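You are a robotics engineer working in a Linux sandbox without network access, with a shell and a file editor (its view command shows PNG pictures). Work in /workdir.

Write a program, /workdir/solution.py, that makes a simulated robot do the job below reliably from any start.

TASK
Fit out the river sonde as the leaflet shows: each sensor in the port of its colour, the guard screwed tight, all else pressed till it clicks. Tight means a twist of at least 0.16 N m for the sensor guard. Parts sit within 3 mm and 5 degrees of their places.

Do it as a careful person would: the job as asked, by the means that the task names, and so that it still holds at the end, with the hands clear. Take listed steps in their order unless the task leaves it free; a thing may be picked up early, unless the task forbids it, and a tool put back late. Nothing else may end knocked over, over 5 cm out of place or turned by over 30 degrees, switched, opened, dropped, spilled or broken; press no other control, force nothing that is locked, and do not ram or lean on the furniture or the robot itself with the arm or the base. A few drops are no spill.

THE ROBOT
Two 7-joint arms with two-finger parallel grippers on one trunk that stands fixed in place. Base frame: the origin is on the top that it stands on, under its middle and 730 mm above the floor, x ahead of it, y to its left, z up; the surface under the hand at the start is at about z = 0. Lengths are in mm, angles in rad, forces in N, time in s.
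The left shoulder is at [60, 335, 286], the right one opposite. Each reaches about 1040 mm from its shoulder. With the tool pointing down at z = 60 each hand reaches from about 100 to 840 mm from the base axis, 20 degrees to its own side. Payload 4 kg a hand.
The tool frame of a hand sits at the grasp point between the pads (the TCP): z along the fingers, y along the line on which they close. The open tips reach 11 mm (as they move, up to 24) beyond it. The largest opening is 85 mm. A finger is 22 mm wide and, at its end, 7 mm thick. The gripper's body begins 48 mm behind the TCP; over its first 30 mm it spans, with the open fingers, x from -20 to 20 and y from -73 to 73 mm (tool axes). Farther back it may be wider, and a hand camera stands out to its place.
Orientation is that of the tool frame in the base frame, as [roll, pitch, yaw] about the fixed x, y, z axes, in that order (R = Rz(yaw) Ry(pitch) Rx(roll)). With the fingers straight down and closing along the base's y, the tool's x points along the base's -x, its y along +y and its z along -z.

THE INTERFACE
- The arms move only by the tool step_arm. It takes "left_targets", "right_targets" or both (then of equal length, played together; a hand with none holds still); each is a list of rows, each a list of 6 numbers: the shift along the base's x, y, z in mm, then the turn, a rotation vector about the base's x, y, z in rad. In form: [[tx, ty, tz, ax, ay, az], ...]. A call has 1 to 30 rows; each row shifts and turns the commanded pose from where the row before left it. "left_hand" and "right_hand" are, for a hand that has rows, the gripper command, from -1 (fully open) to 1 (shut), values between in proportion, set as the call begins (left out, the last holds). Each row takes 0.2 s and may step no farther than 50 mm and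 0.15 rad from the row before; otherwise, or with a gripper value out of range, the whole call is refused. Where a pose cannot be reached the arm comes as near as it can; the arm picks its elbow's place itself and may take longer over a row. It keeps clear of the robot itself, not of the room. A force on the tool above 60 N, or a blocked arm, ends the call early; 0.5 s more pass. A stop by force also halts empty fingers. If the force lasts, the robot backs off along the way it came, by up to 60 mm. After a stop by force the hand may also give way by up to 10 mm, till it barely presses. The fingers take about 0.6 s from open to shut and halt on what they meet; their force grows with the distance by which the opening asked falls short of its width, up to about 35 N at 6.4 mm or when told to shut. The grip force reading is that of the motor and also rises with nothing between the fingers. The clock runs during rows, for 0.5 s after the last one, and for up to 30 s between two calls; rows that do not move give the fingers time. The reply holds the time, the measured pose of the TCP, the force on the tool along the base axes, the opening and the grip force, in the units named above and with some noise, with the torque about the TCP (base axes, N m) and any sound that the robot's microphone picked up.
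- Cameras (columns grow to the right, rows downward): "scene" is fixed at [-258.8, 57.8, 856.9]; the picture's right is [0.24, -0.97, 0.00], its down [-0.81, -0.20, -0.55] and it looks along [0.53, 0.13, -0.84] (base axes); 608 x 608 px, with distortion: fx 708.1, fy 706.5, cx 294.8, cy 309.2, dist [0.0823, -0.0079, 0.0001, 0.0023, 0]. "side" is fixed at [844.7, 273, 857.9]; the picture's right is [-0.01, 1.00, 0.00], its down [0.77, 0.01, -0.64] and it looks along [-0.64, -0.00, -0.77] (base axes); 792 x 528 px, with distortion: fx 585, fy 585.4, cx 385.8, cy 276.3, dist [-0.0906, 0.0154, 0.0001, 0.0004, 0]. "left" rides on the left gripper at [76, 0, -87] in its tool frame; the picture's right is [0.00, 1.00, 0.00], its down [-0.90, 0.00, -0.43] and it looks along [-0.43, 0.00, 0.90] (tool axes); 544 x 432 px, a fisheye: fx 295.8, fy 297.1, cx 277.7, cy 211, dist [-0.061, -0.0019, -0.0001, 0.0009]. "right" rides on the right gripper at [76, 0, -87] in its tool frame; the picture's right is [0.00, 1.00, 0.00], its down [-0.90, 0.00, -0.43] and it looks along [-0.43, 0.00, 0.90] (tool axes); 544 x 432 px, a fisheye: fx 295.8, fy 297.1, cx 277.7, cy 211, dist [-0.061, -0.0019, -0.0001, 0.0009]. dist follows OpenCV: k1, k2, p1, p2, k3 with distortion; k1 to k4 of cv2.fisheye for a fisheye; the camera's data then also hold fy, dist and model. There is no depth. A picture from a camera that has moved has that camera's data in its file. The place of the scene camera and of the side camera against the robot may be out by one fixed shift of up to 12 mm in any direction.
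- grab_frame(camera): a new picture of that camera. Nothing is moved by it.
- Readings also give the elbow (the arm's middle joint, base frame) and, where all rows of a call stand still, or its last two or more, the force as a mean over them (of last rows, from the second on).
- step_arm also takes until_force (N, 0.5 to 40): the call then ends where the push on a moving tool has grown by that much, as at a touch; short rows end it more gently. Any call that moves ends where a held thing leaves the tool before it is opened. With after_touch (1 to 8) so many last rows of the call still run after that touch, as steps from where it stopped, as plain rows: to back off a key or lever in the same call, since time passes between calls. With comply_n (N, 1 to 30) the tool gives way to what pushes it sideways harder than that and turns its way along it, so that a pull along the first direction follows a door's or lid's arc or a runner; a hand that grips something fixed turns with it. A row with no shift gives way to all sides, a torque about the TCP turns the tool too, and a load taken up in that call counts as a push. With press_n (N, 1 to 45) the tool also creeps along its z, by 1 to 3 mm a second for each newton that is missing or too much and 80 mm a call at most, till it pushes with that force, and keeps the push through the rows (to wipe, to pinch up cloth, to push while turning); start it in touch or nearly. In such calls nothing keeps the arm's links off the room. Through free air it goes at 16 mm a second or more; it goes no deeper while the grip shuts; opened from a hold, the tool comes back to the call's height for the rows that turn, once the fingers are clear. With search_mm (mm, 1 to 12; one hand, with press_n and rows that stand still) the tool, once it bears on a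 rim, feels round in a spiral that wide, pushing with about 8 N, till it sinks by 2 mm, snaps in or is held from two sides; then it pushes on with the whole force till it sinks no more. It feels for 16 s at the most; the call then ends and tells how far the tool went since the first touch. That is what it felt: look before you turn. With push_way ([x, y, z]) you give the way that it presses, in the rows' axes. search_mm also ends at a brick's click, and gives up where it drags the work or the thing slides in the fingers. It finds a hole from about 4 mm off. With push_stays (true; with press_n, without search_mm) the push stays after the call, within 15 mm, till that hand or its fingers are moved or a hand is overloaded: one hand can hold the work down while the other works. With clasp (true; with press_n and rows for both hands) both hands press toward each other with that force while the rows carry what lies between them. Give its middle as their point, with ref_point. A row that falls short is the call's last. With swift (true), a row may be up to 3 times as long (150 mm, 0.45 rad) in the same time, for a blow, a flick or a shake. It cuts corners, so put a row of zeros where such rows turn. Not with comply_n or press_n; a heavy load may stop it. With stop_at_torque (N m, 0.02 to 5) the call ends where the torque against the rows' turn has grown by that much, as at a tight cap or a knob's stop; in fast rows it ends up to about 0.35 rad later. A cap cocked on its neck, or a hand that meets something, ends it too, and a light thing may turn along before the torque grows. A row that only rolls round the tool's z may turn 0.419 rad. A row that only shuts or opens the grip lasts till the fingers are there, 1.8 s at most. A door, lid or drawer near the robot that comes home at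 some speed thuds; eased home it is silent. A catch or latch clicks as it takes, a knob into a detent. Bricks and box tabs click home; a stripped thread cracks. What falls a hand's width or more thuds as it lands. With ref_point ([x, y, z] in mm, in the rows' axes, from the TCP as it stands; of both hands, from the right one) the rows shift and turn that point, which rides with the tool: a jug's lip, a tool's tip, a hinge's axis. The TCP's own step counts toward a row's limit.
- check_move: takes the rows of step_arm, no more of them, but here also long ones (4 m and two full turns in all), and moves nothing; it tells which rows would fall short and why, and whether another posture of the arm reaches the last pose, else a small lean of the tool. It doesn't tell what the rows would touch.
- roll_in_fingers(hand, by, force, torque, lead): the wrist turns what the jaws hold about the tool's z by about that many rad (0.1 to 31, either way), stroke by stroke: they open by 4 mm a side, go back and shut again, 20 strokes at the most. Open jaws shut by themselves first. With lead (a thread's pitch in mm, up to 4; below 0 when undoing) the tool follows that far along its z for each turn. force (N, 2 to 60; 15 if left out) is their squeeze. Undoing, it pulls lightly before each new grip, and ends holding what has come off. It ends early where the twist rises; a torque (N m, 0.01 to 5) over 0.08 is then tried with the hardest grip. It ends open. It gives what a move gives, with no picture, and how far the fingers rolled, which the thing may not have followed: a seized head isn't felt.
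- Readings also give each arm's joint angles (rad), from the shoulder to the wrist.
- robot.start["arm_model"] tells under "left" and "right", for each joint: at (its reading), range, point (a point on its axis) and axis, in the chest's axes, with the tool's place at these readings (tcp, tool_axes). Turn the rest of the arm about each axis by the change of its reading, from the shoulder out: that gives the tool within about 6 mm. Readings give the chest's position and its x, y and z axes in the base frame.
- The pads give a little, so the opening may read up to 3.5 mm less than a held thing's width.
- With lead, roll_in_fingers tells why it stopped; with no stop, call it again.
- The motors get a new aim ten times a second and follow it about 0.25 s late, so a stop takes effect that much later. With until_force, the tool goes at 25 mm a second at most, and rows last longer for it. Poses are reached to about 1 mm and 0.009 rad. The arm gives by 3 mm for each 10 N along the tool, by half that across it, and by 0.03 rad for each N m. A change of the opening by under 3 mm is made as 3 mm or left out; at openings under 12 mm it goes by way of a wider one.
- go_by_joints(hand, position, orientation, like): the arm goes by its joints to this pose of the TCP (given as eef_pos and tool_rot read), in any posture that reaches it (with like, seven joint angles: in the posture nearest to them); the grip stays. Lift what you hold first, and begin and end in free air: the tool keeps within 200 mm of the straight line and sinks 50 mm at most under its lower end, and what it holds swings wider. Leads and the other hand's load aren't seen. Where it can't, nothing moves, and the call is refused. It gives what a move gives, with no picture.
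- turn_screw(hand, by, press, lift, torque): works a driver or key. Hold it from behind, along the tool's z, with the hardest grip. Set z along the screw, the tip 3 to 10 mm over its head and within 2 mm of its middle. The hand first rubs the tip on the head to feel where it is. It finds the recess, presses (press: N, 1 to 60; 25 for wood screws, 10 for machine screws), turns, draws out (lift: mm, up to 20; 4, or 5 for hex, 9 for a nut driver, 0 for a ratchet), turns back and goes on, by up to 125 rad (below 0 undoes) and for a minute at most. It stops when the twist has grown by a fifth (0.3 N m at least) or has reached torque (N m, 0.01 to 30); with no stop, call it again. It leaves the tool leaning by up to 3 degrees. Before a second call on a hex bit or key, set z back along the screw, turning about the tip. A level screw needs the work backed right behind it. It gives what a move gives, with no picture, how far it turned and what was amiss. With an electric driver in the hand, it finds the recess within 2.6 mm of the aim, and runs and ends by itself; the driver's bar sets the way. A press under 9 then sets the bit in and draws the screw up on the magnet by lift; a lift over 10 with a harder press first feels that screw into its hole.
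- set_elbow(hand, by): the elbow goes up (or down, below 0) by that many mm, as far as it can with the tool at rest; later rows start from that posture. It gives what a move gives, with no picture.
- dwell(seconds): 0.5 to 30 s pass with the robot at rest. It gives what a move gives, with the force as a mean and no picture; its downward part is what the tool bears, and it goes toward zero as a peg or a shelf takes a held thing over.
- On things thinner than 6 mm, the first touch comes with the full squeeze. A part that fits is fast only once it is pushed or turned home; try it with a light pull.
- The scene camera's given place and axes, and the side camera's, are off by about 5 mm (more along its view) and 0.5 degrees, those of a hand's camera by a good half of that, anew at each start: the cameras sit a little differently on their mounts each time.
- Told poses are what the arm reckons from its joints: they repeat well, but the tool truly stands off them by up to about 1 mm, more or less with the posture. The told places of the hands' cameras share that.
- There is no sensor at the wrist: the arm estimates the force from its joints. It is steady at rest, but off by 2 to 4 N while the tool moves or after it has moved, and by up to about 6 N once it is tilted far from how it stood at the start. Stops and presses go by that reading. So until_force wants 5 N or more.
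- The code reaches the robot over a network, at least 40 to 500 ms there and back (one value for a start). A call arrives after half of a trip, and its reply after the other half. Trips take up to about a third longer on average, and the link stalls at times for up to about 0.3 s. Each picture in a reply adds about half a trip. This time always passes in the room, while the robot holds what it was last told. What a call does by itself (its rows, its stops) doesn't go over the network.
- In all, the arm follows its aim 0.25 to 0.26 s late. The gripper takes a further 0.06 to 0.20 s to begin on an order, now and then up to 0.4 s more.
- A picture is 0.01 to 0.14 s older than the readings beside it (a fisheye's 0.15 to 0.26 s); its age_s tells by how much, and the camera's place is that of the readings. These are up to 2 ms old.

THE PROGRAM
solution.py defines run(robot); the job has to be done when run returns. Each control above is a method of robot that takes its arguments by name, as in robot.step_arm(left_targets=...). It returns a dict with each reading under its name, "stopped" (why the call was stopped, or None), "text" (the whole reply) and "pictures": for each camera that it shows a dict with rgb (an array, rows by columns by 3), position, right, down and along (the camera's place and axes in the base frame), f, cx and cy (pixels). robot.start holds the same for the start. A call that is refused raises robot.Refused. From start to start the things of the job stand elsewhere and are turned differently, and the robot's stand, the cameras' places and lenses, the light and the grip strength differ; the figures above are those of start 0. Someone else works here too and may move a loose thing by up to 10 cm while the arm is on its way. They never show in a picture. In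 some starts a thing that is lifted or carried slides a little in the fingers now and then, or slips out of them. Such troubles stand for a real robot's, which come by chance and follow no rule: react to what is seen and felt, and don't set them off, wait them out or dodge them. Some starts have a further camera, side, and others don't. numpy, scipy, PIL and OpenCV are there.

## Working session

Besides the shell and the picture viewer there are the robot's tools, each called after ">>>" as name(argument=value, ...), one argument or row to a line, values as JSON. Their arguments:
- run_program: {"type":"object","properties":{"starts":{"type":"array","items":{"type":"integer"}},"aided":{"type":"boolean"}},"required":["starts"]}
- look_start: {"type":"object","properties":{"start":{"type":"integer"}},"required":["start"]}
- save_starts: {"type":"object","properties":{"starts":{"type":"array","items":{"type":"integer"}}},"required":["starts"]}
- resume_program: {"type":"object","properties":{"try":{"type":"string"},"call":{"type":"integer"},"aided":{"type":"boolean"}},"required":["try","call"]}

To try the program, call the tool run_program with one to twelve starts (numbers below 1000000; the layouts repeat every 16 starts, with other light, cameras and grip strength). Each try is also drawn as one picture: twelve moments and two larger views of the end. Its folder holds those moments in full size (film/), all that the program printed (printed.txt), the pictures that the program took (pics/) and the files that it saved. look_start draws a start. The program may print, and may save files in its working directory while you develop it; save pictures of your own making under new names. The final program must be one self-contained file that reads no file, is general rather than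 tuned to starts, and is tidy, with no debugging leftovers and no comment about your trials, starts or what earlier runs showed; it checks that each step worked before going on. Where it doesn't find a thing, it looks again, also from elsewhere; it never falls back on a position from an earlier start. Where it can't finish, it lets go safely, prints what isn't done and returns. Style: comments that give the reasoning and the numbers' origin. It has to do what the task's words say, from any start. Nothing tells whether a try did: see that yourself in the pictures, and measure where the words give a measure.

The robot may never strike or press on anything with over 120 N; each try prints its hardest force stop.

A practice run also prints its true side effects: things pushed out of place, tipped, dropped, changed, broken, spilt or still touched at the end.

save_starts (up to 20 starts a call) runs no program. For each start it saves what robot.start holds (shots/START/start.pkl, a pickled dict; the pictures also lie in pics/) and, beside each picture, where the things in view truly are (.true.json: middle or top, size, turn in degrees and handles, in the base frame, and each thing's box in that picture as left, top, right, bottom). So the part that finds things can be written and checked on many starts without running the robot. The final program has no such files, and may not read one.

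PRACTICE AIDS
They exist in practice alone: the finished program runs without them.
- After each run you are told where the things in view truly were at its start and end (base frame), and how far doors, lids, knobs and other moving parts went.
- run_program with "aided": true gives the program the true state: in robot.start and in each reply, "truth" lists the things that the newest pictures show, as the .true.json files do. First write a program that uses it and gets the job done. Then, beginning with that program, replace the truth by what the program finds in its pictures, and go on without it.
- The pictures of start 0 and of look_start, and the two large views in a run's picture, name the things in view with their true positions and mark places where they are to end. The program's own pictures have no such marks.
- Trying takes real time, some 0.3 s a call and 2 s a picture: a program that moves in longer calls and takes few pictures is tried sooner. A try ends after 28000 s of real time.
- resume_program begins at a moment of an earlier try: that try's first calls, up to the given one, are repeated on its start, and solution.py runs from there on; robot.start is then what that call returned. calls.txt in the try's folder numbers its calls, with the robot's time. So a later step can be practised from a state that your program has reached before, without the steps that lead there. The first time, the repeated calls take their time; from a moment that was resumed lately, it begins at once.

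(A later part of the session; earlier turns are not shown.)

```bash
cd /workdir && cat src/40_arm.py
```

```text
# --------------------------------------------------------------------------
# Arms. The robot keeps clear of itself but not of the room, and it picks the
# elbow's place by taking the smallest joint step for each row. So each route
# is played through on a model first.
# --------------------------------------------------------------------------
class Chain:
    """One arm's kinematics, for whole batches of poses at a time."""

    def __init__(self, start, side):
        model = start["arm_model"][side]
        origin, axes = np.array(start["chest position"]), np.array(start["chest axes"])
        self.reading = np.array(model["at"])
        self.low, self.high = np.array(model["range"]).T
        self.points = np.array(model["point"]) @ axes + origin
        self.axes = unit(np.array(model["axis"]) @ axes)
        self.tcp = np.array(model["tcp"]) @ axes + origin
        self.tool = Rotation.from_matrix((np.array(model["tool_axes"]) @ axes).T).as_matrix()
        # With all joints at zero the arm stands straight up, its axes along z and y in turn.
        tcp, self.upright, joints, along = self.forward(np.zeros(7))
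        self.signs = np.sign(along.sum(1))
        self.shoulder = at_height(joints[0], joints[1, 2])
        self.links = np.diff([joints[1, 2], joints[3, 2], joints[5, 2], tcp[2]])

    def forward(self, q):
        """The TCP, the tool's axes, and a point and the axis of each joint."""
        q = np.asarray(q, float)
        turns = spin(self.axes * (q - self.reading)[..., None])
        R, t = np.broadcast_to(np.eye(3), q.shape[:-1] + (3, 3)), np.zeros(q.shape[:-1] + (3,))
        joints, along = [], []
        for i in range(7):
            joints.append(R @ self.points[i] + t)
            along.append(R @ self.axes[i])
            R = R @ turns[..., i, :, :]
            t = joints[-1] - R @ self.points[i]
        return R @ self.tcp + t, R @ self.tool, np.stack(joints, -2), np.stack(along, -2)

    def toward(self, q, p, R):
        """The smallest joint step toward a pose nearby, and how far off (mm) q was."""
        tcp, tool, joints, along = self.forward(q)
        J = np.concatenate([np.cross(along, tcp[..., None, :] - joints) / 1000, along], -1)
        gap = np.concatenate([(p - tcp) / 1000, turn_between(tool, R)], -1)
        step = J @ np.linalg.solve(np.swapaxes(J, -1, -2) @ J + 1e-5 * np.eye(6), gap[..., None])
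        return q + np.clip(step[..., 0], -0.5, 0.5), 1000 * np.linalg.norm(gap, axis=-1)

    def posture(self, p, R, swivel=0.0):
        """Joint angles for a pose, with the elbow `swivel` off its highest place
        (NaN if out of reach): a shoulder-elbow-wrist triangle, then polished."""
        upper, fore, hand = self.links
        wrist = p - hand * R[..., 2] - self.shoulder
        span, n = np.linalg.norm(wrist, axis=-1, keepdims=True), unit(wrist)
        cos = np.clip((upper ** 2 + span ** 2 - fore ** 2) / (2 * upper * span), -0.999, 0.999)
        aside, swivel = unit(np.cross(UP, n)), np.asarray(swivel)[..., None]
        u = n * cos + np.sqrt(1 - cos ** 2) * (np.cross(n, aside) * np.cos(swivel) + aside * np.sin(swivel))
        v = unit(wrist - upper * u)
        hinge = unit(np.cross(u, v))

        def zyz(m):
            return np.stack([np.arctan2(m[..., 1, 2], m[..., 0, 2]), np.arccos(np.clip(m[..., 2, 2], -1, 1)),
                             np.arctan2(m[..., 2, 1], -m[..., 2, 0])], -1)

        def untwisted(angles, k):
            flipped = wrap(angles * [1, -1, 1] + [np.pi, 0, np.pi])
            return np.where(np.abs(angles[..., k:k + 1]) > 0.75 * np.pi, flipped, angles)

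        first = untwisted(zyz(np.stack([np.cross(hinge, u), hinge, u], -1)), 2)
        last = untwisted(zyz(np.stack([np.cross(hinge, v), hinge, v], -2) @ R @ self.upright.T), 0)
        bend = np.arccos(np.clip((u * v).sum(-1, keepdims=True), -1, 1))
        q = np.concatenate([first, bend, last], -1) * self.signs
        for _ in range(4):
            q, off = self.toward(q, p, R)
        return np.where(off[..., None] < 1, q, np.nan)

    def follow(self, q, p, R):
        """The postures that the robot will take along a dense row of poses."""
        postures = []
        for k in range(len(p)):
            for _ in range(2):
                q, off = self.toward(q, p[k], R[k])
            if off > 10:
                return None
            postures.append(q)
        return np.array(postures)

    def slack(self, q):
        """How far the joint nearest its end still is from it."""
        return np.minimum(q - self.low, self.high - q).min(-1)


# Balls (x, y, z, radius; tool axes) that cover the hand behind the fingers:
# palm, finger links, camera and the wrist's housing.
HAND_BALLS = np.array([[0, 0, -80, 40], [0, 0, -125, 52], [0, 48, -52, 26], [0, -48, -52, 26],
                       [83, 0, -97, 23], [55, 25, -160, 26], [55, -25, -160, 26]], float)
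OPEN_FINGERS = np.array([[0, 52, -2, 15], [0, -52, -2, 15]], float)
STILL = [[0.0] * 6]


def dense(poses, mm=25.0, rad=0.1):
    """Poses at small steps along straight moves through the given ones."""
    ps, Rs = [poses[0][0]], [poses[0][1]]
    for (p0, R0), (p1, R1) in zip(poses, poses[1:]):
        turn = turn_between(R0, R1)
        n = int(max(np.linalg.norm(p1 - p0) / mm, np.linalg.norm(turn) / rad) + 0.999)
        for k in range(1, n + 1):
            ps.append(p0 + (p1 - p0) * k / n)
            Rs.append(spin(turn * k / n) @ R0)
    return np.array(ps), np.array(Rs)


def rows_along(p, R):
    return np.hstack([np.diff(p, axis=0), turn_between(R[:-1], R[1:])]).tolist()


# An upright body: a rectangle on the bench, grown by a radius, and its height.
Body = namedtuple("Body", "middle angle half radius top")


class Room:
    """What the arms have to keep clear of."""

    def __init__(self):
        self.things = {}      # bodies by name
        self.leaflet = None   # middle of its lower edge, and the level way into it
        self.bench = None     # the sonde's place, and the level way to the back wall

    def distance(self, points, ignore=()):
        d = [to_segment(points, a, b) - r for a, b, r in TRUNK] + [points[..., 2]] * ("bench" not in ignore)
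        for name, body in self.things.items():
            if name not in ignore:
                beyond = np.abs((points - body.middle) @ spin(UP * body.angle)[:, :2]) - body.half
                aside = np.linalg.norm(np.maximum(beyond, 0), axis=-1) + np.minimum(beyond.max(-1), 0) - body.radius
                over = points[..., 2] - body.top
                d.append(np.where((aside > 0) & (over > 0), np.hypot(aside, over), np.maximum(aside, over)))
        if self.leaflet is not None:
            foot, inward = self.leaflet
            deep, aside = (points - foot) @ inward, (points - foot) @ np.cross(UP, inward)
            d.append(np.max([(LEAFLET_LEAN * points[..., 2] - deep) / np.hypot(1, LEAFLET_LEAN),
                             points[..., 2] - LEAFLET_H, deep - LEAFLET_DEPTH,
                             np.abs(aside) - LEAFLET_W / 2 - 15], axis=0))
        if self.bench is not None:
            # The sonde is screwed square to the bench, near its middle: the walls
            # stand over 350 mm behind it and over 590 mm to either side.
            middle, inward = self.bench
            d.append(350 - (points - middle) @ inward)
            d.append(590 - np.abs((points - middle) @ np.cross(UP, inward)))
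        return np.min(d, axis=0)


class Arm:
    """One arm: its readings, its moves and the routes that are safe for it."""

    def __init__(self, robot, side, room, readings):
        self.robot, self.side, self.room, self.readings = robot, side, room, readings
        self.chain = Chain(robot.start, side)
        self.other = None
        self.load = OPEN_FINGERS         # balls round the fingers and what they hold
        told = robot.start["pictures"][side]
        axes = Rotation.from_matrix(np.array([told[k] for k in ("right", "down", "along")]).T).as_matrix()
        self.camera = in_hand(self.pose, (told["position"], axes))
        self.mount = np.zeros(6)         # the camera's error on its mount: shift and turn, in its own axes
        self.sonde = None                # the sonde as this arm reckons its place
        self.parked = False
        self.clicked = False             # whether a click was heard since this was last cleared
        self.aim = self.pose             # the commanded pose, from which rows count

    @property
    def pose(self):
        return (np.array(self.readings[self.side + "_eef_pos"]),
                Rotation.from_euler("xyz", self.readings[self.side + "_tool_rot"]).as_matrix())

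    @property
    def q(self):
        return np.array(self.readings[self.side + "_joint angles"])

    @property
    def opening(self):
        return self.readings[self.side + "_opening"]

    def call(self, name, **arguments):
        try:
            reply = getattr(self.robot, name)(**arguments)
        except self.robot.Refused as refusal:
            raise Trouble("the robot refused %s: %s" % (name, refusal))
        self.readings.update(reply)
        self.clicked |= any(word in str(reply.get("heard")) for word in ("snap", "click"))
        return reply

    def step(self, rows, opening=None, **options):
        """Plays rows, 30 to a call, and keeps track of the commanded pose."""
        if opening is not None:
            options[self.side + "_hand"] = float(np.clip(1 - 2 * opening / 85, -1, 1))
        for k in range(0, len(rows), 30):
            part = [[float(x) for x in row] for row in rows[k:k + 30]]
            reply = self.call("step_arm", **{self.side + "_targets": part}, **options)
            p, R = self.aim
            for row in part:
                p, R = p + row[:3], spin(row[3:]) @ R
            # Poses are reached to about 1 mm and 0.009 rad; more means that a
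            # stop, a press or a limit has moved the commanded pose.
            short = np.linalg.norm(self.pose[0] - p) > 2.5 or angle_between(R, self.pose[1]) > 0.025
            self.aim = self.pose if short or reply["stopped"] or "press_n" in options else (p, R)
            if "left the tool" in (reply["stopped"] or ""):
                raise Trouble("the part slipped out of the %s hand" % self.side)
            if reply["stopped"] or "out of reach" in reply["text"]:
                break
        return reply

    def move(self, p, R=None, mm=40.0, **options):
        """A straight move in rows of `mm`."""
        rows = rows_along(*dense([self.aim, (p, self.aim[1] if R is None else R)], mm, 0.12))
        return self.step(rows or STILL, **options)

    def glide(self, poses):
        """Slow straight moves through the poses."""
        if self.step(rows_along(*dense([self.aim] + poses, 10, 0.08)) + STILL)["stopped"]:
            raise Trouble("the %s arm met something" % self.side)

    def creep(self, p, force=8.0, mm=5.0):
        """A slow straight move that ends at a touch; says whether there was one.
        A stop comes 0.25 s late and the arm gives 0.3 mm/N, so 1.5 mm rows overshoot by 6 N."""
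        return bool(self.move(p, mm=mm, until_force=force)["stopped"])

    def reach(self, p):
        """Creeps through what should be free air, and says whether it was. The force
        reading jumps at times, so a stop counts only if it comes twice at one place."""
        stops = []
        while self.creep(p):
            stops.append(self.pose[0])
            if len(stops) > 3 or len(stops) > 1 and np.linalg.norm(stops[-1] - stops[-2]) < 2.5:
                return False
            self.move(self.aim[0] - 5 * unit(p - self.aim[0]))
        return True

    def settle(self, p, R=None):
        """Takes out what the arm is short of a pose close by, as its readings tell.
        About 0.3 mm of that is new with every move, so later gaps count for less."""
        R = self.aim[1] if R is None else R
        for share in (1.0, 0.6, 0.4):
            gap = np.r_[p - self.pose[0], turn_between(self.pose[1], R)]
            if np.linalg.norm(gap[:2]) < 0.45 and abs(gap[2]) < 0.8 and np.linalg.norm(gap[3:]) < 0.005:
                return
            n = int(max(np.linalg.norm(gap[:3]) / 10, np.linalg.norm(gap[3:]) / 0.1)) + 1
            self.step([share * gap / n] * n + STILL)
        if np.linalg.norm(p - self.pose[0]) > 3 or angle_between(R, self.pose[1]) > 0.03:
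            raise Trouble("the %s arm falls short of its aim" % self.side)

    def grip(self, opening):
        """Opens or shuts the fingers and gives them their 0.6 s."""
        self.step(STILL * 3, opening=opening)
        return self.opening

    def look(self):
        """A picture is up to 0.26 s old and the arm lags as much, so it rests first."""
        self.step(STILL)
        return View(self.robot.grab_frame(camera=self.side)["pictures"][self.side], self)

    def balls(self, q, load):
        """Centres and radii of balls that cover the arm in these postures."""
        tcp, tool, joints, _ = self.chain.forward(q)
        shoulder, elbow, wrist = (joints[..., k, None, :] for k in (1, 3, 5))
        share = np.linspace(0, 1, 6)[1:, None]
        hand = np.vstack([HAND_BALLS, load])
        centres = [shoulder + share[1:] * (elbow - shoulder), elbow + share * (wrist - elbow),
                   wrist + share[:2] * 1.1 * (tcp[..., None, :] - wrist),
                   tcp[..., None, :] + hand[:, :3] @ np.swapaxes(tool, -1, -2)]
        return np.concatenate(centres, -2), np.r_[[50.0] * 4, [46.0] * 7, hand[:, 3]]

    def clearance(self, q, load, ignore=(), other_q=None):
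        """The least gap between the arm and the room, the shoulders' columns and the other arm."""
        centres, radii = self.balls(q, load)
        gap = self.room.distance(centres, ignore)
        for arm in (self, self.other):
            column = to_segment(centres, at_height(arm.chain.shoulder, 0), arm.chain.shoulder) - 50
            gap = np.minimum(gap, column)
        theirs, sizes = self.other.balls(self.other.q if other_q is None else other_q, OPEN_FINGERS)
        gap = np.minimum(gap, (cdist(centres.reshape(-1, 3), theirs) - sizes - 25).min(-1).reshape(gap.shape))
        return (gap - radii).min(-1)

    def rest(self):
        """The posture to wait in: upright over its own foot, so that the other arm can
        pass beneath the hand, which is turned inward if a wall is near."""
        inward = -np.sign(self.chain.shoulder[1]) * self.chain.signs[0]
        for turn in (0.0, 0.3, 0.6):
            posture = np.array([inward * turn, -0.25, 0, 0.6, 0, 1.85, np.clip(self.q[6], -2.4, 2.4)])
            centres, radii = self.balls(posture, OPEN_FINGERS)
            if (self.room.distance(centres) - radii).min() > 28:
                break
        return posture

    def rate(self, options, load=np.zeros((0, 4)), ignore=(), other_q=None):
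        """For each option, a list of poses to go through: how awkward it is for this arm (inf:
        impossible), and the best posture for its first pose. The other arm is taken to be at rest."""
        p = np.array([[pose[0] for pose in option] for option in options])
        R = np.array([[pose[1] for pose in option] for option in options])
        costs, firsts, waiting = [], [], self.other.rest() if other_q is None else other_q
        for swivel in (0.0, 0.45, -0.45):
            q = self.chain.posture(p, R, swivel)
            reached = ~np.isnan(q).any(-1)
            q = np.nan_to_num(q)
            slack, gap = self.chain.slack(q), self.clearance(q, load, ignore, waiting)
            cost = (4 * np.clip(0.35 - slack, 0, None) + np.clip(50 - gap, 0, None) / 30
                    + 2 * np.clip(0.6 - q[..., 3], 0, None)             # a stretched elbow
                    + np.clip(0.35 - np.abs(q[..., 5]), 0, None))       # a straight wrist
            possible = reached & (slack > 0.05) & (gap > 6) & (q[..., 3] > 0.3)
            smooth = (np.abs(np.diff(q, axis=1)).max(-1) < 1.2).all(-1)
            costs.append(np.where(possible.all(-1) & smooth, cost.max(-1) + abs(swivel), np.inf))
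            firsts.append(q[:, 0])
        best = np.argmin(costs, axis=0)
        return np.min(costs, axis=0), np.array(firsts)[best, np.arange(len(options))]

    def route(self, goal, stations, then):
        """Dense poses to the goal, or None. They follow an even turn of all joints through the
        given postures, which keeps these off their ends, and are raised as far as the room demands."""
        even = np.vstack([np.linspace(a, b, int(np.abs(b - a).max() / 0.15) + 2) for a, b in zip([self.q] + stations, stations)])
        p, R, _, _ = self.chain.forward(even)
        share = np.linspace(0, 1, len(p))[:, None]
        p = p + (1 - share) * (self.aim[0] - p[0]) + share * (goal[0] - p[-1])
        R[0], R[-1] = self.aim[1], goal[1]
        ends, best = self.clearance(even[[0, -1]], self.load), (-np.inf, None)
        for floor in (0, 190, 225, 260, 300, 340, 385, 430):
            raised = [(at_height(a, max(a[2], floor)), b) for a, b in zip(p, R)]
            path = dense([self.aim] + raised + [goal])
            postures = self.chain.follow(self.q, *path)
            if postures is None or self.chain.slack(postures).min() < min(0.03, self.chain.slack(self.q) - 0.005):
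                continue
            # 25 mm of room is wanted, but less has to do near an end that has less.
            wanted, gap = np.full(len(postures), 25.0), self.clearance(postures, self.load)
            for end, pose in zip(ends, (self.aim, goal)):
                wanted = np.minimum(wanted, end - 3 + 0.1 * np.linalg.norm((path[0] - pose[0])[:, :2], axis=1))
            onward = self.chain.follow(postures[-1], *dense([goal] + then))
            if onward is None or self.chain.slack(onward).min() < 0.03 or (gap < np.minimum(wanted, 6)).any():
                continue
            if (gap >= wanted).all():
                return path
            best = max(best, ((gap - wanted).min(), path), key=lambda b: b[0])
        return best[1]

    def robot_agrees(self, path, then):
        """Asks the robot, which knows its own body best, about a route."""
        keep = np.unique(np.linspace(0, len(path[0]) - 1, 30 - len(then)).round().astype(int))
        p = np.array(list(path[0][keep]) + [pose[0] for pose in then])
        R = np.array(list(path[1][keep]) + [pose[1] for pose in then])
        try:
            return len(p) < 2 or "every row is in reach" in self.robot.check_move(
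                **{self.side + "_targets": rows_along(p, R)})["text"]
        except self.robot.Refused:      # too long to be asked about in one go
            return True

    def by_joints(self, posture):
        """Goes by the joints if that way is free; it also puts the elbow back up."""
        even = np.linspace(self.q, posture, 40)
        gap = self.clearance(even, self.load)
        if gap.min() < min(25, gap[0] - 3, gap[-1] - 3):
            return False
        p, R, _, _ = self.chain.forward(posture)
        try:
            reply = self.call("go_by_joints", hand=self.side, position=p.tolist(), like=posture.tolist(),
                              orientation=Rotation.from_matrix(R).as_euler("xyz").tolist())
        except Trouble:
            return False
        self.aim = self.pose
        return not reply["stopped"]

    def detours(self, posture):
        """The best of many random postures by way of which to get round what blocks the even turn."""
        shifts = np.random.default_rng(0).normal(size=(400, 7)) * [0.5, 0.45, 0.1, 0.5, 0.4, 0.4, 0.1]
        vias = (self.q + posture) / 2 + shifts
        legs = np.concatenate([np.linspace(end + 0 * vias, vias, 9)[2:] for end in (self.q, posture)])
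        cost = (np.clip(35 - self.clearance(legs, self.load).min(0), 0, None) / 8 + np.linalg.norm(shifts, axis=1)
                + 10 * (self.chain.slack(vias) < 0.2) + 10 * (vias[:, 3] < 0.5))
        return vias[np.argsort(cost)[:4]]

    def travel(self, poses, posture, opening=None, detour=False):
        """Goes to the first pose so that straight moves through the others can follow."""
        goal, then = poses[0], list(poses[1:])
        if detour:
            path = next(filter(None, (self.route(goal, [via, posture], then) for via in self.detours(posture))), None)
        else:
            path = self.route(goal, [posture], then)
            if path is None:
                here = self.chain.posture(*self.pose)
                drifted = np.abs(here - self.q).max() > 0.25 and self.chain.slack(here) > 0.03
                if drifted and self.by_joints(here):
                    path = self.route(goal, [posture], then)
            if path is None and self.by_joints(posture):
                path = self.route(goal, [posture], then)
        if path is None or not self.robot_agrees(path, then):
            return False
        self.parked = False
        # A part is carried at 75 mm/s, so that it isn't flung if it slips.
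        path = thinned(*path) if self.load is OPEN_FINGERS else dense(list(zip(*thinned(*path))), 15, 0.08)
        reply = self.step(rows_along(*path) + STILL, opening=opening)
        if reply["stopped"]:
            raise Trouble("the %s arm met something on its way" % self.side)
        return np.linalg.norm(self.pose[0] - goal[0]) < 4

    def go_to_best(self, options, extra=0.0, opening=None, **rating):
        """Travels to the handiest option that works and returns its index."""
        cost, postures = self.rate(options, **rating)
        cost = cost + extra + 0.1 * np.abs(postures - self.q).max(-1)
        for detour, count in ((False, 6), (True, 4)):
            for k in np.argsort(cost)[:count]:
                if np.isfinite(cost[k]) and self.travel(options[k], postures[k], opening, detour):
                    return k
        raise Trouble("the %s arm finds no way there" % self.side)

    def park(self):
        posture = self.rest()
        if not self.parked and not any(self.travel([self.chain.forward(posture)[:2]], posture, detour=detour)
                                       for detour in (False, True)):
            raise Trouble("the %s arm can't get out of the way" % self.side)
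        self.parked = True


def thinned(p, R):
    """Drops poses from a dense route as long as a row stays under 45 mm and 0.14 rad."""
    keep = [0]
    for k in range(1, len(p) - 1):
        step = p[k + 1] - p[keep[-1]]
        corner = to_segment(p[k], p[keep[-1]], p[k + 1]) > 2
        if corner or np.linalg.norm(step) > 45 or angle_between(R[keep[-1]], R[k + 1]) > 0.14:
            keep.append(k)
    keep.append(len(p) - 1)
    return p[keep], R[keep]
```

```bash
cd /workdir && sed -n 1,430p src/50_job.py
```

```text
# --------------------------------------------------------------------------
# Parts and grips. A hold is a part's pose in the tool's axes.
# --------------------------------------------------------------------------
# length, radius; where along it the pads take it and how far beyond the TCP that point then is;
# the openings before the grip and after letting go; the lift that frees it; the height
# of its base when put on, and on the way there, over all that is on the sonde by then.
Part = namedtuple("Part", "length radius grip_at pads wide release lift seat above")
PIN_SEAT = FACE_Z - PORT_DEPTH
GUARD_TOP_Z = GUARD_HOME_Z + GUARD_LEN
PARTS = {colour: Part(SENSOR_LEN, SENSOR_R, 68, 13, 32, 24, 120, PIN_SEAT, 180) for colour in COLOURS}
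PARTS["wiper"] = Part(WIPER_LEN, HUB_R, 96, 13, 36, 30, 120, PIN_SEAT, 180)
PARTS["guard"] = Part(GUARD_LEN, GUARD_R, 61, 4, 85, 85, 150, GUARD_REST_Z, 205)
PARTS["sinker"] = Part(SINKER_H, SINKER_R, 16, 14.5, 85, 80, 110, GUARD_TOP_Z - SPIGOT_H, 230)
# How little it is liked, the hold, the width between the pads and the opening before it.
Grip = namedtuple("Grip", "dislike hold width wide")
HOVER = 80.0      # the look before a grip is taken this far over it, clear of the tallest neighbour
FINGERTIPS = 24.0  # beyond the TCP when shut
# To be turned over, the sinker is held by its middle, this far beyond the TCP. The tool can then
# lean through a right angle, between these limits, with fingers and camera clear of the bench.
TUMBLE_AT, TUMBLE_LEANS = 16.0, np.linspace(-50, 40, 7) * DEG
# A hole takes a pin that is up to 1.4 mm off. After a miss the aim goes round in steps of
# 1.6 mm, first toward and from the camera, which is the way that it judges worst.
TAPS = 1.6 * np.array([(0, 0), (0, 0), (1, 0), (-1, 0), (0, 1), (0, -1), (2, 0), (-2, 0),
                       (1, 1), (-1, -1), (1, -1), (-1, 1), (3, 0), (-3, 0)])
ROUNDS = 16       # of seeking, taking and putting on, for one part
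WORK_RADIUS = 490.0  # the parts are laid out within 390 mm of the sonde, and may be moved by 100
LEAST_SHARE = 0.5  # of an outline that has to lie on edges: a true fit has over 0.7, a false one up to 0.45
EXACT = 1e-3      # the spread of what a fit is not to change


def label(name):
    return name + " sensor" if name in COLOURS else name


def tips_at(opening):
    """The fingertips draw back as they open."""
    return np.interp(opening, [30, 58, 85], [FINGERTIPS, 19.5, 11])


def finger_points(opening):
    """Points on the fingers, which are 22 mm wide and 7 thick."""
    return np.array([(x, side * (opening / 2 + y), tips_at(opening) - z) for x in np.linspace(-11, 11, 5)
                     for side in (1, -1) for y in (0, 7) for z in (0, 8, 16, 24, 38)])


def tool_for(pose, hold):
    R = pose[1] @ hold[1].T
    return pose[0] - R @ hold[0], R


def raised(pose, mm):
    return pose[0] + mm * UP, pose[1]


def backed(pose, mm):
    return pose[0] - mm * pose[1][:, 2], pose[1]


def camera_on(target, distance, heading, lean):
    """The tool pose that shows a point in the clear middle of the picture, 12 degrees off the fingers."""
    R = tool_axes(heading, lean)
    return target - R @ (CAMERA + distance * np.array([-np.sin(12 * DEG), 0, np.cos(12 * DEG)])), R


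def usual_grips(name, shifts=(0, -6, 6)):
    """The ways to take a part as it is laid out. The tool may lean, which widens the arm's reach,
    and may stand off a sensor's middle, which keeps the fingers off its neighbours on the sonde."""
    part = PARTS[name]
    if name == "guard":
        # It lies when taken and stands when put on. With the camera toward the foot and
        # the fingers leaning that way too, the hand then stays over all loose things.
        ways = [(lean, 0, shift) for lean in (75, 60, 87) for shift in shifts]
    else:
        ways = [(lean, x, 0) for lean in (0, 15, -15, 30, -30) for x in ((0, 4, -4, 7, -7) if name in COLOURS else (0,))]
    for lean, x, shift in ways:
        # The brush points at the camera but for half a side of the sixteen-sided hub:
        # pads that take it by two corners let it roll.
        axes = tool_axes(np.pi * 17 / 16 if name == "wiper" else 0.0, lean * DEG).T
        hold = np.array([x, 0, part.pads]) - (part.grip_at + shift) * axes[:, 2], axes
        yield Grip(abs(abs(lean) - ways[0][0]) / 50 + abs(x) / 40 + abs(shift) / 20, hold, 2 * part.radius, part.wide)


def low_hold(name, along, aside, heading, lean, corner):
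    """On a rod that lies along x: this corner of the fingertips goes to a point 1.5 mm over the bench."""
    R, rest = tool_axes(heading * DEG, lean * DEG), at_rest(name, ORIGIN, level(0.0))
    point = np.array([along, aside, 1.5 - along_part(rest, along)[2]])
    return in_hand((point - R @ corner, R), (ORIGIN, pointing(level(0.0))))


def lying_grips(name, places, leans=(0,)):
    """Across a rod that lies. Leaning, the fingers hold it by a corner only, and often lose
    it. With the camera toward its top, the wrist ends near its stop when the rod is raised."""
    width = 2 * (SHAFT_R if name == "wiper" else SENSOR_R)
    return [Grip(k / 5 + abs(lean) / 12 + heading / 200,
                 low_hold(name, along, 0, heading, lean, [11 * np.sign(lean), 0, FINGERTIPS]), width, width + 12)
            for k, along in enumerate(places) for lean in leans for heading in (0, 180)]


def onward_grips(name, pose):
    """The grips from which a part can go on: to the sonde, or, if it is a rod
    that lies, to the other hand, for which its upper part has to stay free."""
    if name == "guard" or upright(pose):
        return list(usual_grips(name))
    return [] if name == "sinker" else lying_grips(name, (56, 46, 64) if name == "wiper" else (24, 30, 18))


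def moving_grips(name, pose):
    """These and others, which only serve to move it."""
    if upright(pose):
        return onward_grips(name, pose)
    if name == "sinker":
        return [Grip(abs(lean) / 50, end_for_end((TUMBLE_AT * UP - SINKER_H / 2 * axes[:, 2], axes), SINKER_H), 2 * SINKER_R, 85)
                for lean in (0, 20, -20, -40) for axes in [tool_axes(0.0, lean * DEG).T]]
    if name == "guard":
        grips = [grip._replace(wide=wide) for grip in usual_grips(name, (0, -20, 20, -46, 46)) for wide in (85, 68)]
        return grips + [grip._replace(hold=end_for_end(grip.hold, GUARD_LEN)) for grip in grips]
    grips = lying_grips(name, (46, 56, 66, 30, 14) if name == "wiper" else (40, 54, 26, 68, 16, 76), (0, -25, -45))
    if name in COLOURS:
        # Against a wall there is no room for a finger beside it, but there is at its ends. The
        # fingers then stand off from the wall, or also lean away from it and from what stands there.
        for heading, (side, lean) in itertools.product((90, -90), ((0, 0), (1, 0), (-1, 0), (1, 12), (-1, 12))):
            hold = low_hold(name, SENSOR_LEN / 2, -18 * side * np.sign(heading), heading, side * lean,
                            [11 * side, 0, tips_at(SENSOR_LEN)])
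            grips.append(Grip(1 + lean / 12, hold, SENSOR_LEN, 85))
    return grips


def squared(hold):
    """The pads centre a round part between them and lay it along them, whatever was seen."""
    base, axes = hold
    axis = unit(axes[:, 2] * [1, 0, 1])
    return base * [1, 0, 1], spin(np.cross(axes[:, 2], axis)) @ axes


def at_rest(name, middle, axis, support=0.0):
    """The pose of a part that rests on a level support, as near to this middle and axis as can be."""
    part = PARTS[name]
    if name == "sinker":
        axis, z = np.sign(axis[2]) * UP, SINKER_H / 2
    else:
        slope = WIPER_SLOPE * (name == "wiper")
        axis, z = unit(level(bearing(axis)) + slope * UP), part.radius - slope * (BRUSH_LOW - WIPER_LEN / 2)
    return at_height(middle, support + z) - part.length / 2 * axis, pointing(axis)


def settled(name, pose):
    """A fit is good to about 3 mm and 3 degrees. A part that is nearly
    upright, or nearly at rest on something level, is taken to be just that."""
    middle, axis = along_part(pose, PARTS[name].length / 2), pose[1][:, 2]
    for support in (0.0, PLATE_Z, HOLDER_Z):
        rest = at_rest(name, middle, axis, support)
        if abs(along_part(rest, PARTS[name].length / 2)[2] - middle[2]) < 4.5 and rest[1][:, 2] @ axis > np.cos(5 * DEG):
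            return rest
    axis = UP if axis[2] > np.cos(5 * DEG) else axis
    return middle - PARTS[name].length / 2 * axis, pointing(axis)


def tumbling(middle, heading, z, leans):
    """The tool's poses as it leans round the sinker's middle at this height."""
    return [(at_height(middle, z) - TUMBLE_AT * R[:, 2], R) for R in (tool_axes(heading, lean) for lean in leans)]


# --------------------------------------------------------------------------
# The job.
# --------------------------------------------------------------------------
class Job:
    def __init__(self, robot):
        self.room, readings = Room(), dict(robot.start)
        self.arms = right, left = [Arm(robot, side, self.room, readings) for side in ("right", "left")]
        right.other, left.other = left, right
        self.arm = right          # the one at work; the other is parked meanwhile
        self.giver = None         # unless it holds a part out to it
        self.random = np.random.default_rng(0)
        self.views = []           # from the last look round
        self.sonde = None
        self.holder, self.slots = None, []
        self.loose = {}           # the poses of the loose parts, as far as they are known
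        self.last_seen = {}       # the places at which to look for them first
        self.astray = set()       # the parts that have been in a hand, and so may now lie anyhow
        self.in_vain = []         # places at which the part next in turn could not be got
        self.misses = []          # tool poses at which the last tries at a grip failed
        self.grip = None          # on the part in the hand, with the hold as it was at first
        self.hold = None          # as it is now
        self.source = None        # the pose in which that part was found
        self.placed, self.done = [], []

    # ---- Looking round ----------------------------------------------------

    def use(self, arm):
        if arm.other is not self.giver:
            arm.other.park()
        self.arm = arm

    def look_at(self, arm, target, distance, leans=(0, 15, -15), unlike=()):
        """A picture of a point, with nothing in the way and from a side other than those of the given views."""
        self.use(arm)
        tools = [camera_on(target, distance, heading * DEG, lean * DEG) for lean in leans for heading in range(0, 360, 20)]
        rays = np.array([unit(p + R @ CAMERA - target) for p, R in tools])[:, None] * np.arange(25, distance, 15)[:, None]
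        hidden = (self.room.distance(target + rays) < 3).any(-1)
        extra = [0.2 * (k // 18) + sum(max(R[:, 1] @ view.tool[1][:, 1] + 0.3, 0) for view in unlike)
                 for k, (_, R) in enumerate(tools)]
        arm.go_to_best([[tool] for tool in tools], extra + 2.0 * hidden, opening=85, load=OPEN_FINGERS)
        return arm.look()

    def views_of(self, target, distance=380, count=2, leans=(0, 15, -15)):
        """More pictures of a point, by the arm on its side or else by the other."""
        views = []
        for arm in sorted(self.arms, key=lambda arm: np.linalg.norm(arm.chain.shoulder - target)
                          - 150 * (arm is self.arm)):
            try:
                while len(views) < count:
                    views.append(self.masked(self.look_at(arm, target, distance, leans, unlike=views)))
            except Trouble:
                pass
        return views

    def masked(self, view):
        """The view with the trunk and the leaflet's drawings struck off it."""
        for a, b, radius in TRUNK:
            for centre in np.linspace(a, b, int(np.linalg.norm(np.subtract(b, a)) / radius) + 2):
                view.hide_ball(centre, radius + 8)
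        if self.room.leaflet is not None:
            foot, inward = self.room.leaflet
            slope = np.linspace(-4, LEAFLET_H + 5, 8)[:, None] * (UP + LEAFLET_LEAN * inward)
            strips = np.linspace(-1, 1, 11)[:, None] * (LEAFLET_W / 2 + 6) * np.cross(UP, inward)
            for a, b in zip(strips, strips[1:]):
                view.hide(foot + np.vstack([slope + a, slope + b]))
        return view

    def first_look(self):
        """Finds what is fixed or tall, the sonde and the leaflet, from well over both."""
        for arm in self.arms:
            arm.move(at_height(arm.aim[0], max(arm.aim[0][2], LEAFLET_H + 85)), opening=85)
        # The cameras face each other across the space that both arms can reach.
        lookouts = [camera_on(np.array([260, y, 0.0]), 450, heading * DEG, -10 * DEG)
                    for y, heading in ((-175, 90), (265, -90))]
        waiting = dict(zip(self.arms, lookouts))
        for arm in self.arms * 2:
            if arm in waiting and arm.by_joints(arm.chain.posture(*waiting[arm])):
                del waiting[arm]
        views = [self.masked(arm.look()) for arm in self.arms]
        for x, y in ((300, 0), (350, 200), (350, -200), (450, 0), (None, None)):
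            score, sonde = search_sonde(Area(views))
            if score > 0.3:
                score, leaflet = search_leaflet(Area(views, cell=4), sonde[1])
                if score > 0.45:
                    break
            if x is None:
                raise Trouble("the sonde and its leaflet were not found")
            views += self.views_of(np.array([x, y, 0.0]), 480)
        self.room.leaflet, self.room.bench = leaflet, (sonde[0], level(sonde[1]))
        self.note_sonde(sonde)
        return views

    def note_sonde(self, sonde):
        self.sonde = middle, angle = sonde
        self.room.things.update(
            sonde=Body(middle, angle, 0, GUARD_R, FACE_Z), plate=Body(middle, angle, PLATE_HALF, 0, PLATE_Z),
            clamp=Body(middle, angle, 0, CLAMP_R, CLAMP_Z),
            lug=Body(middle - LUG_REACH / 2 * level(angle + np.pi / 2), angle, (9, LUG_REACH / 2), 0, CLAMP_Z))

    def measure_sonde(self, arm):
        """Each arm measures the ports for itself, while none is covered yet."""
        views = []
        for _ in range(3):
            for distance, leans in ((280, (0, -15)), (175, (0, 15)), (175, (0, 15)), (175, (25, 10))):
                views.append(self.look_at(arm, self.sonde[0], distance, leans, unlike=views[-3:]))
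            arm.mount = np.zeros(6)
            score, sonde = search_sonde(Area(views[-4:], self.sonde[0][:2], 20, 25, cell=1))
            if score > 0.25 and calibrate(arm, views[-4:], sonde) > 0.7:
                self.note_sonde(arm.sonde)
                return views
        raise Trouble("the ports could not be measured")

    def note(self, name, pose):
        part, axis = PARTS[name], pose[1][:, 2]
        base, top = pose[0], along_part(pose, part.length)
        if name == "wiper" and upright(pose):
            top = top + (BRUSH_REACH - HUB_R) * pose[1][:, 0]
        height = max(base[2], top[2]) + part.radius * np.hypot(axis[0], axis[1])
        # Rounded ends, set in a little, cover square ones well enough.
        half = max(np.linalg.norm((top - base)[:2]) / 2 - 0.6 * part.radius * np.hypot(axis[0], axis[1]), 0)
        self.room.things[name] = Body((base + top) / 2, bearing(top - base), (half, 0), part.radius, height)
        if name not in self.placed:
            self.loose[name], self.last_seen[name] = pose, at_height(base + top, 0) / 2

    def take_stock(self, views):
        """Notes the parts that these views show as they were laid out. It takes
        a better match to move a thing that is known than to find one that isn't."""
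        self.views = [self.masked(view) for view in views]
        area = Area(self.views, self.sonde[0][:2], WORK_RADIUS)
        away = np.linalg.norm((area.points - self.sonde[0])[..., :2], axis=-1)
        area.free &= (away > CLAMP_R) & (away < WORK_RADIUS)
        score, holder = search_holder(area, [name not in self.astray for name in self.slots] or [True] * 5)
        print("stock holder", round(score, 2), holder[0].round())
        missing = not self.slots or any(name not in self.loose and name not in self.astray for name in self.slots)
        if score > (0.4 if missing else 0.6):
            self.holder, self.slots = holder, self.slots or sort_sensors(area, holder) + ["wiper"]
            self.room.things["holder"] = Body(*holder, HOLDER_HALF, 0, HOLDER_Z)
            for k, name in enumerate(self.slots):
                if name not in self.astray:
                    self.note(name, (slot(holder, k), spin(UP * (holder[1] + np.pi / 2))))
        for name, search in (("guard", search_guard), ("sinker", search_sinker)):
            if name not in self.astray:
                score, pose = search(area)
                print("stock", name, round(score, 2), pose[0].round())
                if score > (0.6 if name in self.loose else 0.36):
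                    self.note(name, right_way_round(views, pose) if name == "guard" else pose)

    def seek(self, name):
        """Looks for a part where it was last seen, then over the whole bench. Whatever
        has twice been taken for it in vain is left out of the search for once."""
        middle, views = at_height(self.sonde[0], 0), []
        places = [self.last_seen[name]] if name in self.last_seen else []
        places += [middle + [x, y, 0] for x, y in ((0, 0), (0, -260), (0, 260), (160, 60), (-130, 0))]
        decoys = [a for a, b in itertools.combinations(self.in_vain, 2) if np.linalg.norm(a - b) < 20]
        for place in places:
            new = self.views_of(place, count=3 if name in self.astray else 2)
            for view, decoy in itertools.product(new, decoys):
                view.hide_ball(decoy, 40)
            views += new
            if new:
                self.take_stock(views)
                if name in self.astray:
                    self.find_fallen(name, new, place)
            if name in self.loose or name in self.placed:
                return
        self.in_vain.clear()
        raise Trouble("the %s is nowhere to be seen" % label(name))

    def find_fallen(self, name, views, place):
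        """Takes a close look at up to three things round this place that may be the part."""
        part, seat = PARTS[name], self.seat(self.arm, name, 0.0)
        holes = [seat]
        if name in COLOURS:
            holes += [self.seat(self.arm, colour, 0.0) for colour in COLOURS]
            holes += [(slot(self.holder, k), np.eye(3)) for k in range(4)]
        for _ in range(3):
            score, pose = search_fallen(views, name, part.length, place, 220, holes)
            middle = along_part(pose, part.length / 2)
            print("far", name, round(score, 2), middle.round())
            if score < 0.4:
                return
            close = self.views_of(middle, 210, 3, (25, 10))
            if len(close) > 1:
                _, pose = search_fallen(close, name, part.length, middle, 25, [pose] + holes)
                guesses = [pose]
                if name == "sinker":
                    guesses.append(at_rest(name, along_part(pose, SINKER_H / 2), UP))
                    guesses += [end_for_end(guess, SINKER_H) for guess in guesses]
                fits = [fit_part(name, close, guess, along_part(guess, part.length / 2), guess[1],
                                 [3, 3, 3, 5 * DEG, 5 * DEG, EXACT], (12, 6, 3, 2) if name == "guard" else (4, 3, 2))
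                        for guess in guesses]
                share, pose, _ = max(fits, key=lambda f: f[0])
                print("near", name, np.round([f[0] for f in fits], 2), along_part(pose, part.length / 2).round(1), pose[1][:, 2].round(2))
                if share > LEAST_SHARE:
                    pose = settled(name, right_way_round(close, pose) if name == "guard" else pose)
                    if name != "wiper" and upright(pose) and np.linalg.norm(pose[0] - seat[0]) < 4.5:
                        self.placed.append(name)      # it has dropped into its place
                    return self.note(name, pose)
            for view in views:
                view.hide_ball(middle, 35)

    def sight(self, name, view):
        """A part's exact pose, if it is still about where it was last seen."""
        pose, part, score = self.loose[name], PARTS[name], 1.0
        middle = along_part(pose, part.length / 2)
        area = Area([view], middle[:2], 18, part.length if name == "guard" else 32, cell=2 if name == "guard" else 1)
        if name == "wiper" and upright(pose):
            score, pose = search_wiper(area, pose[0][2])
        elif name == "guard" and name not in self.astray:
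            score, pose = search_guard(area)
        elif name in COLOURS and upright(pose) or name not in self.astray:
            # A round part keeps the turn that it was given, as the plan goes by that.
            score, found = search_sensor(area, name, pose[0][2]) if name in COLOURS else search_sinker(area)
            pose = found[0], pose[1]
        # What lies may have rolled on a little.
        rolls = (0,) if upright(pose) or name not in self.astray else (0, 7, -7, 14, -14, 21, -21)
        share, pose = max((self.refit(name, view, (pose[0] + roll * pose[1][:, 1], pose[1]), 6,
                                      (20, 10, 4, 2) if name == "guard" else (6, 3, 2)) for roll in rolls), key=lambda f: f[0])
        print("sight", name, round(score, 2), round(share, 2), pose[0].round(1))
        if score < 0.3 or share < LEAST_SHARE:
            raise Trouble("the %s is not where it was" % label(name))
        if name == "guard" and not upright(pose):
            pose = right_way_round([view], pose)
        self.note(name, pose)
        return pose

    @staticmethod
    def refit(name, view, pose, spread, reaches):
        """One view tells a part's place and turn, given its height and slope."""
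        return fit_part(name, [view], pose, along_part(pose, PARTS[name].grip_at), np.eye(3),
                        [spread, spread, EXACT, EXACT, EXACT, 0.12], reaches)[:2]

    # ---- Taking a part ----------------------------------------------------

    def squeeze_cost(self, tools, openings, name, slack=0.0):
        """What it counts against tool poses that their fingers come near other things."""
        fingers = np.vstack([finger_points(opening) for opening in openings])
        points = np.array([p + fingers @ R.T for p, R in tools])
        gap = self.room.distance(points, ignore=(name, "bench")).min(-1) + slack
        return np.where((gap > 1.2) & (points[..., 2].min(-1) > 0), np.clip(5 - gap, 0, None) / 4, np.inf)

    def seat(self, arm, name, angle):
        return at_height(port(arm.sonde, name), PARTS[name].seat), spin(UP * (arm.sonde[1] + angle))

    def ways_on(self, arm, name, hold):
        """Turns of the part on the sonde, the tool's poses for each, and what speaks against them."""
        part = PARTS[name]
        angles = [0.0] if name == "wiper" else np.arange(0, 360, 15) * DEG
        tools = [tool_for(self.seat(arm, name, angle), hold) for angle in angles]
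        options = [[raised(tool, part.above - part.seat), tool, backed(tool, 70)] for tool in tools]
        return angles, options, self.squeeze_cost(tools, [part.release], name)

    def takings(self, arm, name, poses, onward):
        """The ways for an arm to take the part in any of these poses, if need be so that it
        can go onward: (cost, index of the pose, grip, the tool's poses, extra cost)."""
        part, ways = PARTS[name], []
        # The room is known to a few millimetres only: where the part lies, there is room.
        points = np.linspace(poses[0][0], along_part(poses[0], part.length), 12)[1:]
        slack = np.clip(min(part.radius, 6) - self.room.distance(points, (name, "bench")).min(), 0, 4) * (not upright(poses[0]))
        for grip in (onward_grips if onward else moving_grips)(name, poses[0]):
            tools = [tool_for(pose, grip.hold) for pose in poses]
            slopes = np.abs([R[2, 1] for _, R in tools])
            extra = (grip.dislike + np.where(slopes < 0.3, 2 * slopes, np.inf)
                     + self.squeeze_cost(tools, (grip.wide, grip.width), name, slack)
                     + self.squeeze_cost([raised(tool, HOVER) for tool in tools], [85], name)
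                     + [2 * sum(np.linalg.norm(p - q) < 10 and abs(R[:, 1] @ S[:, 1]) > 0.9 for q, S in self.misses)
```

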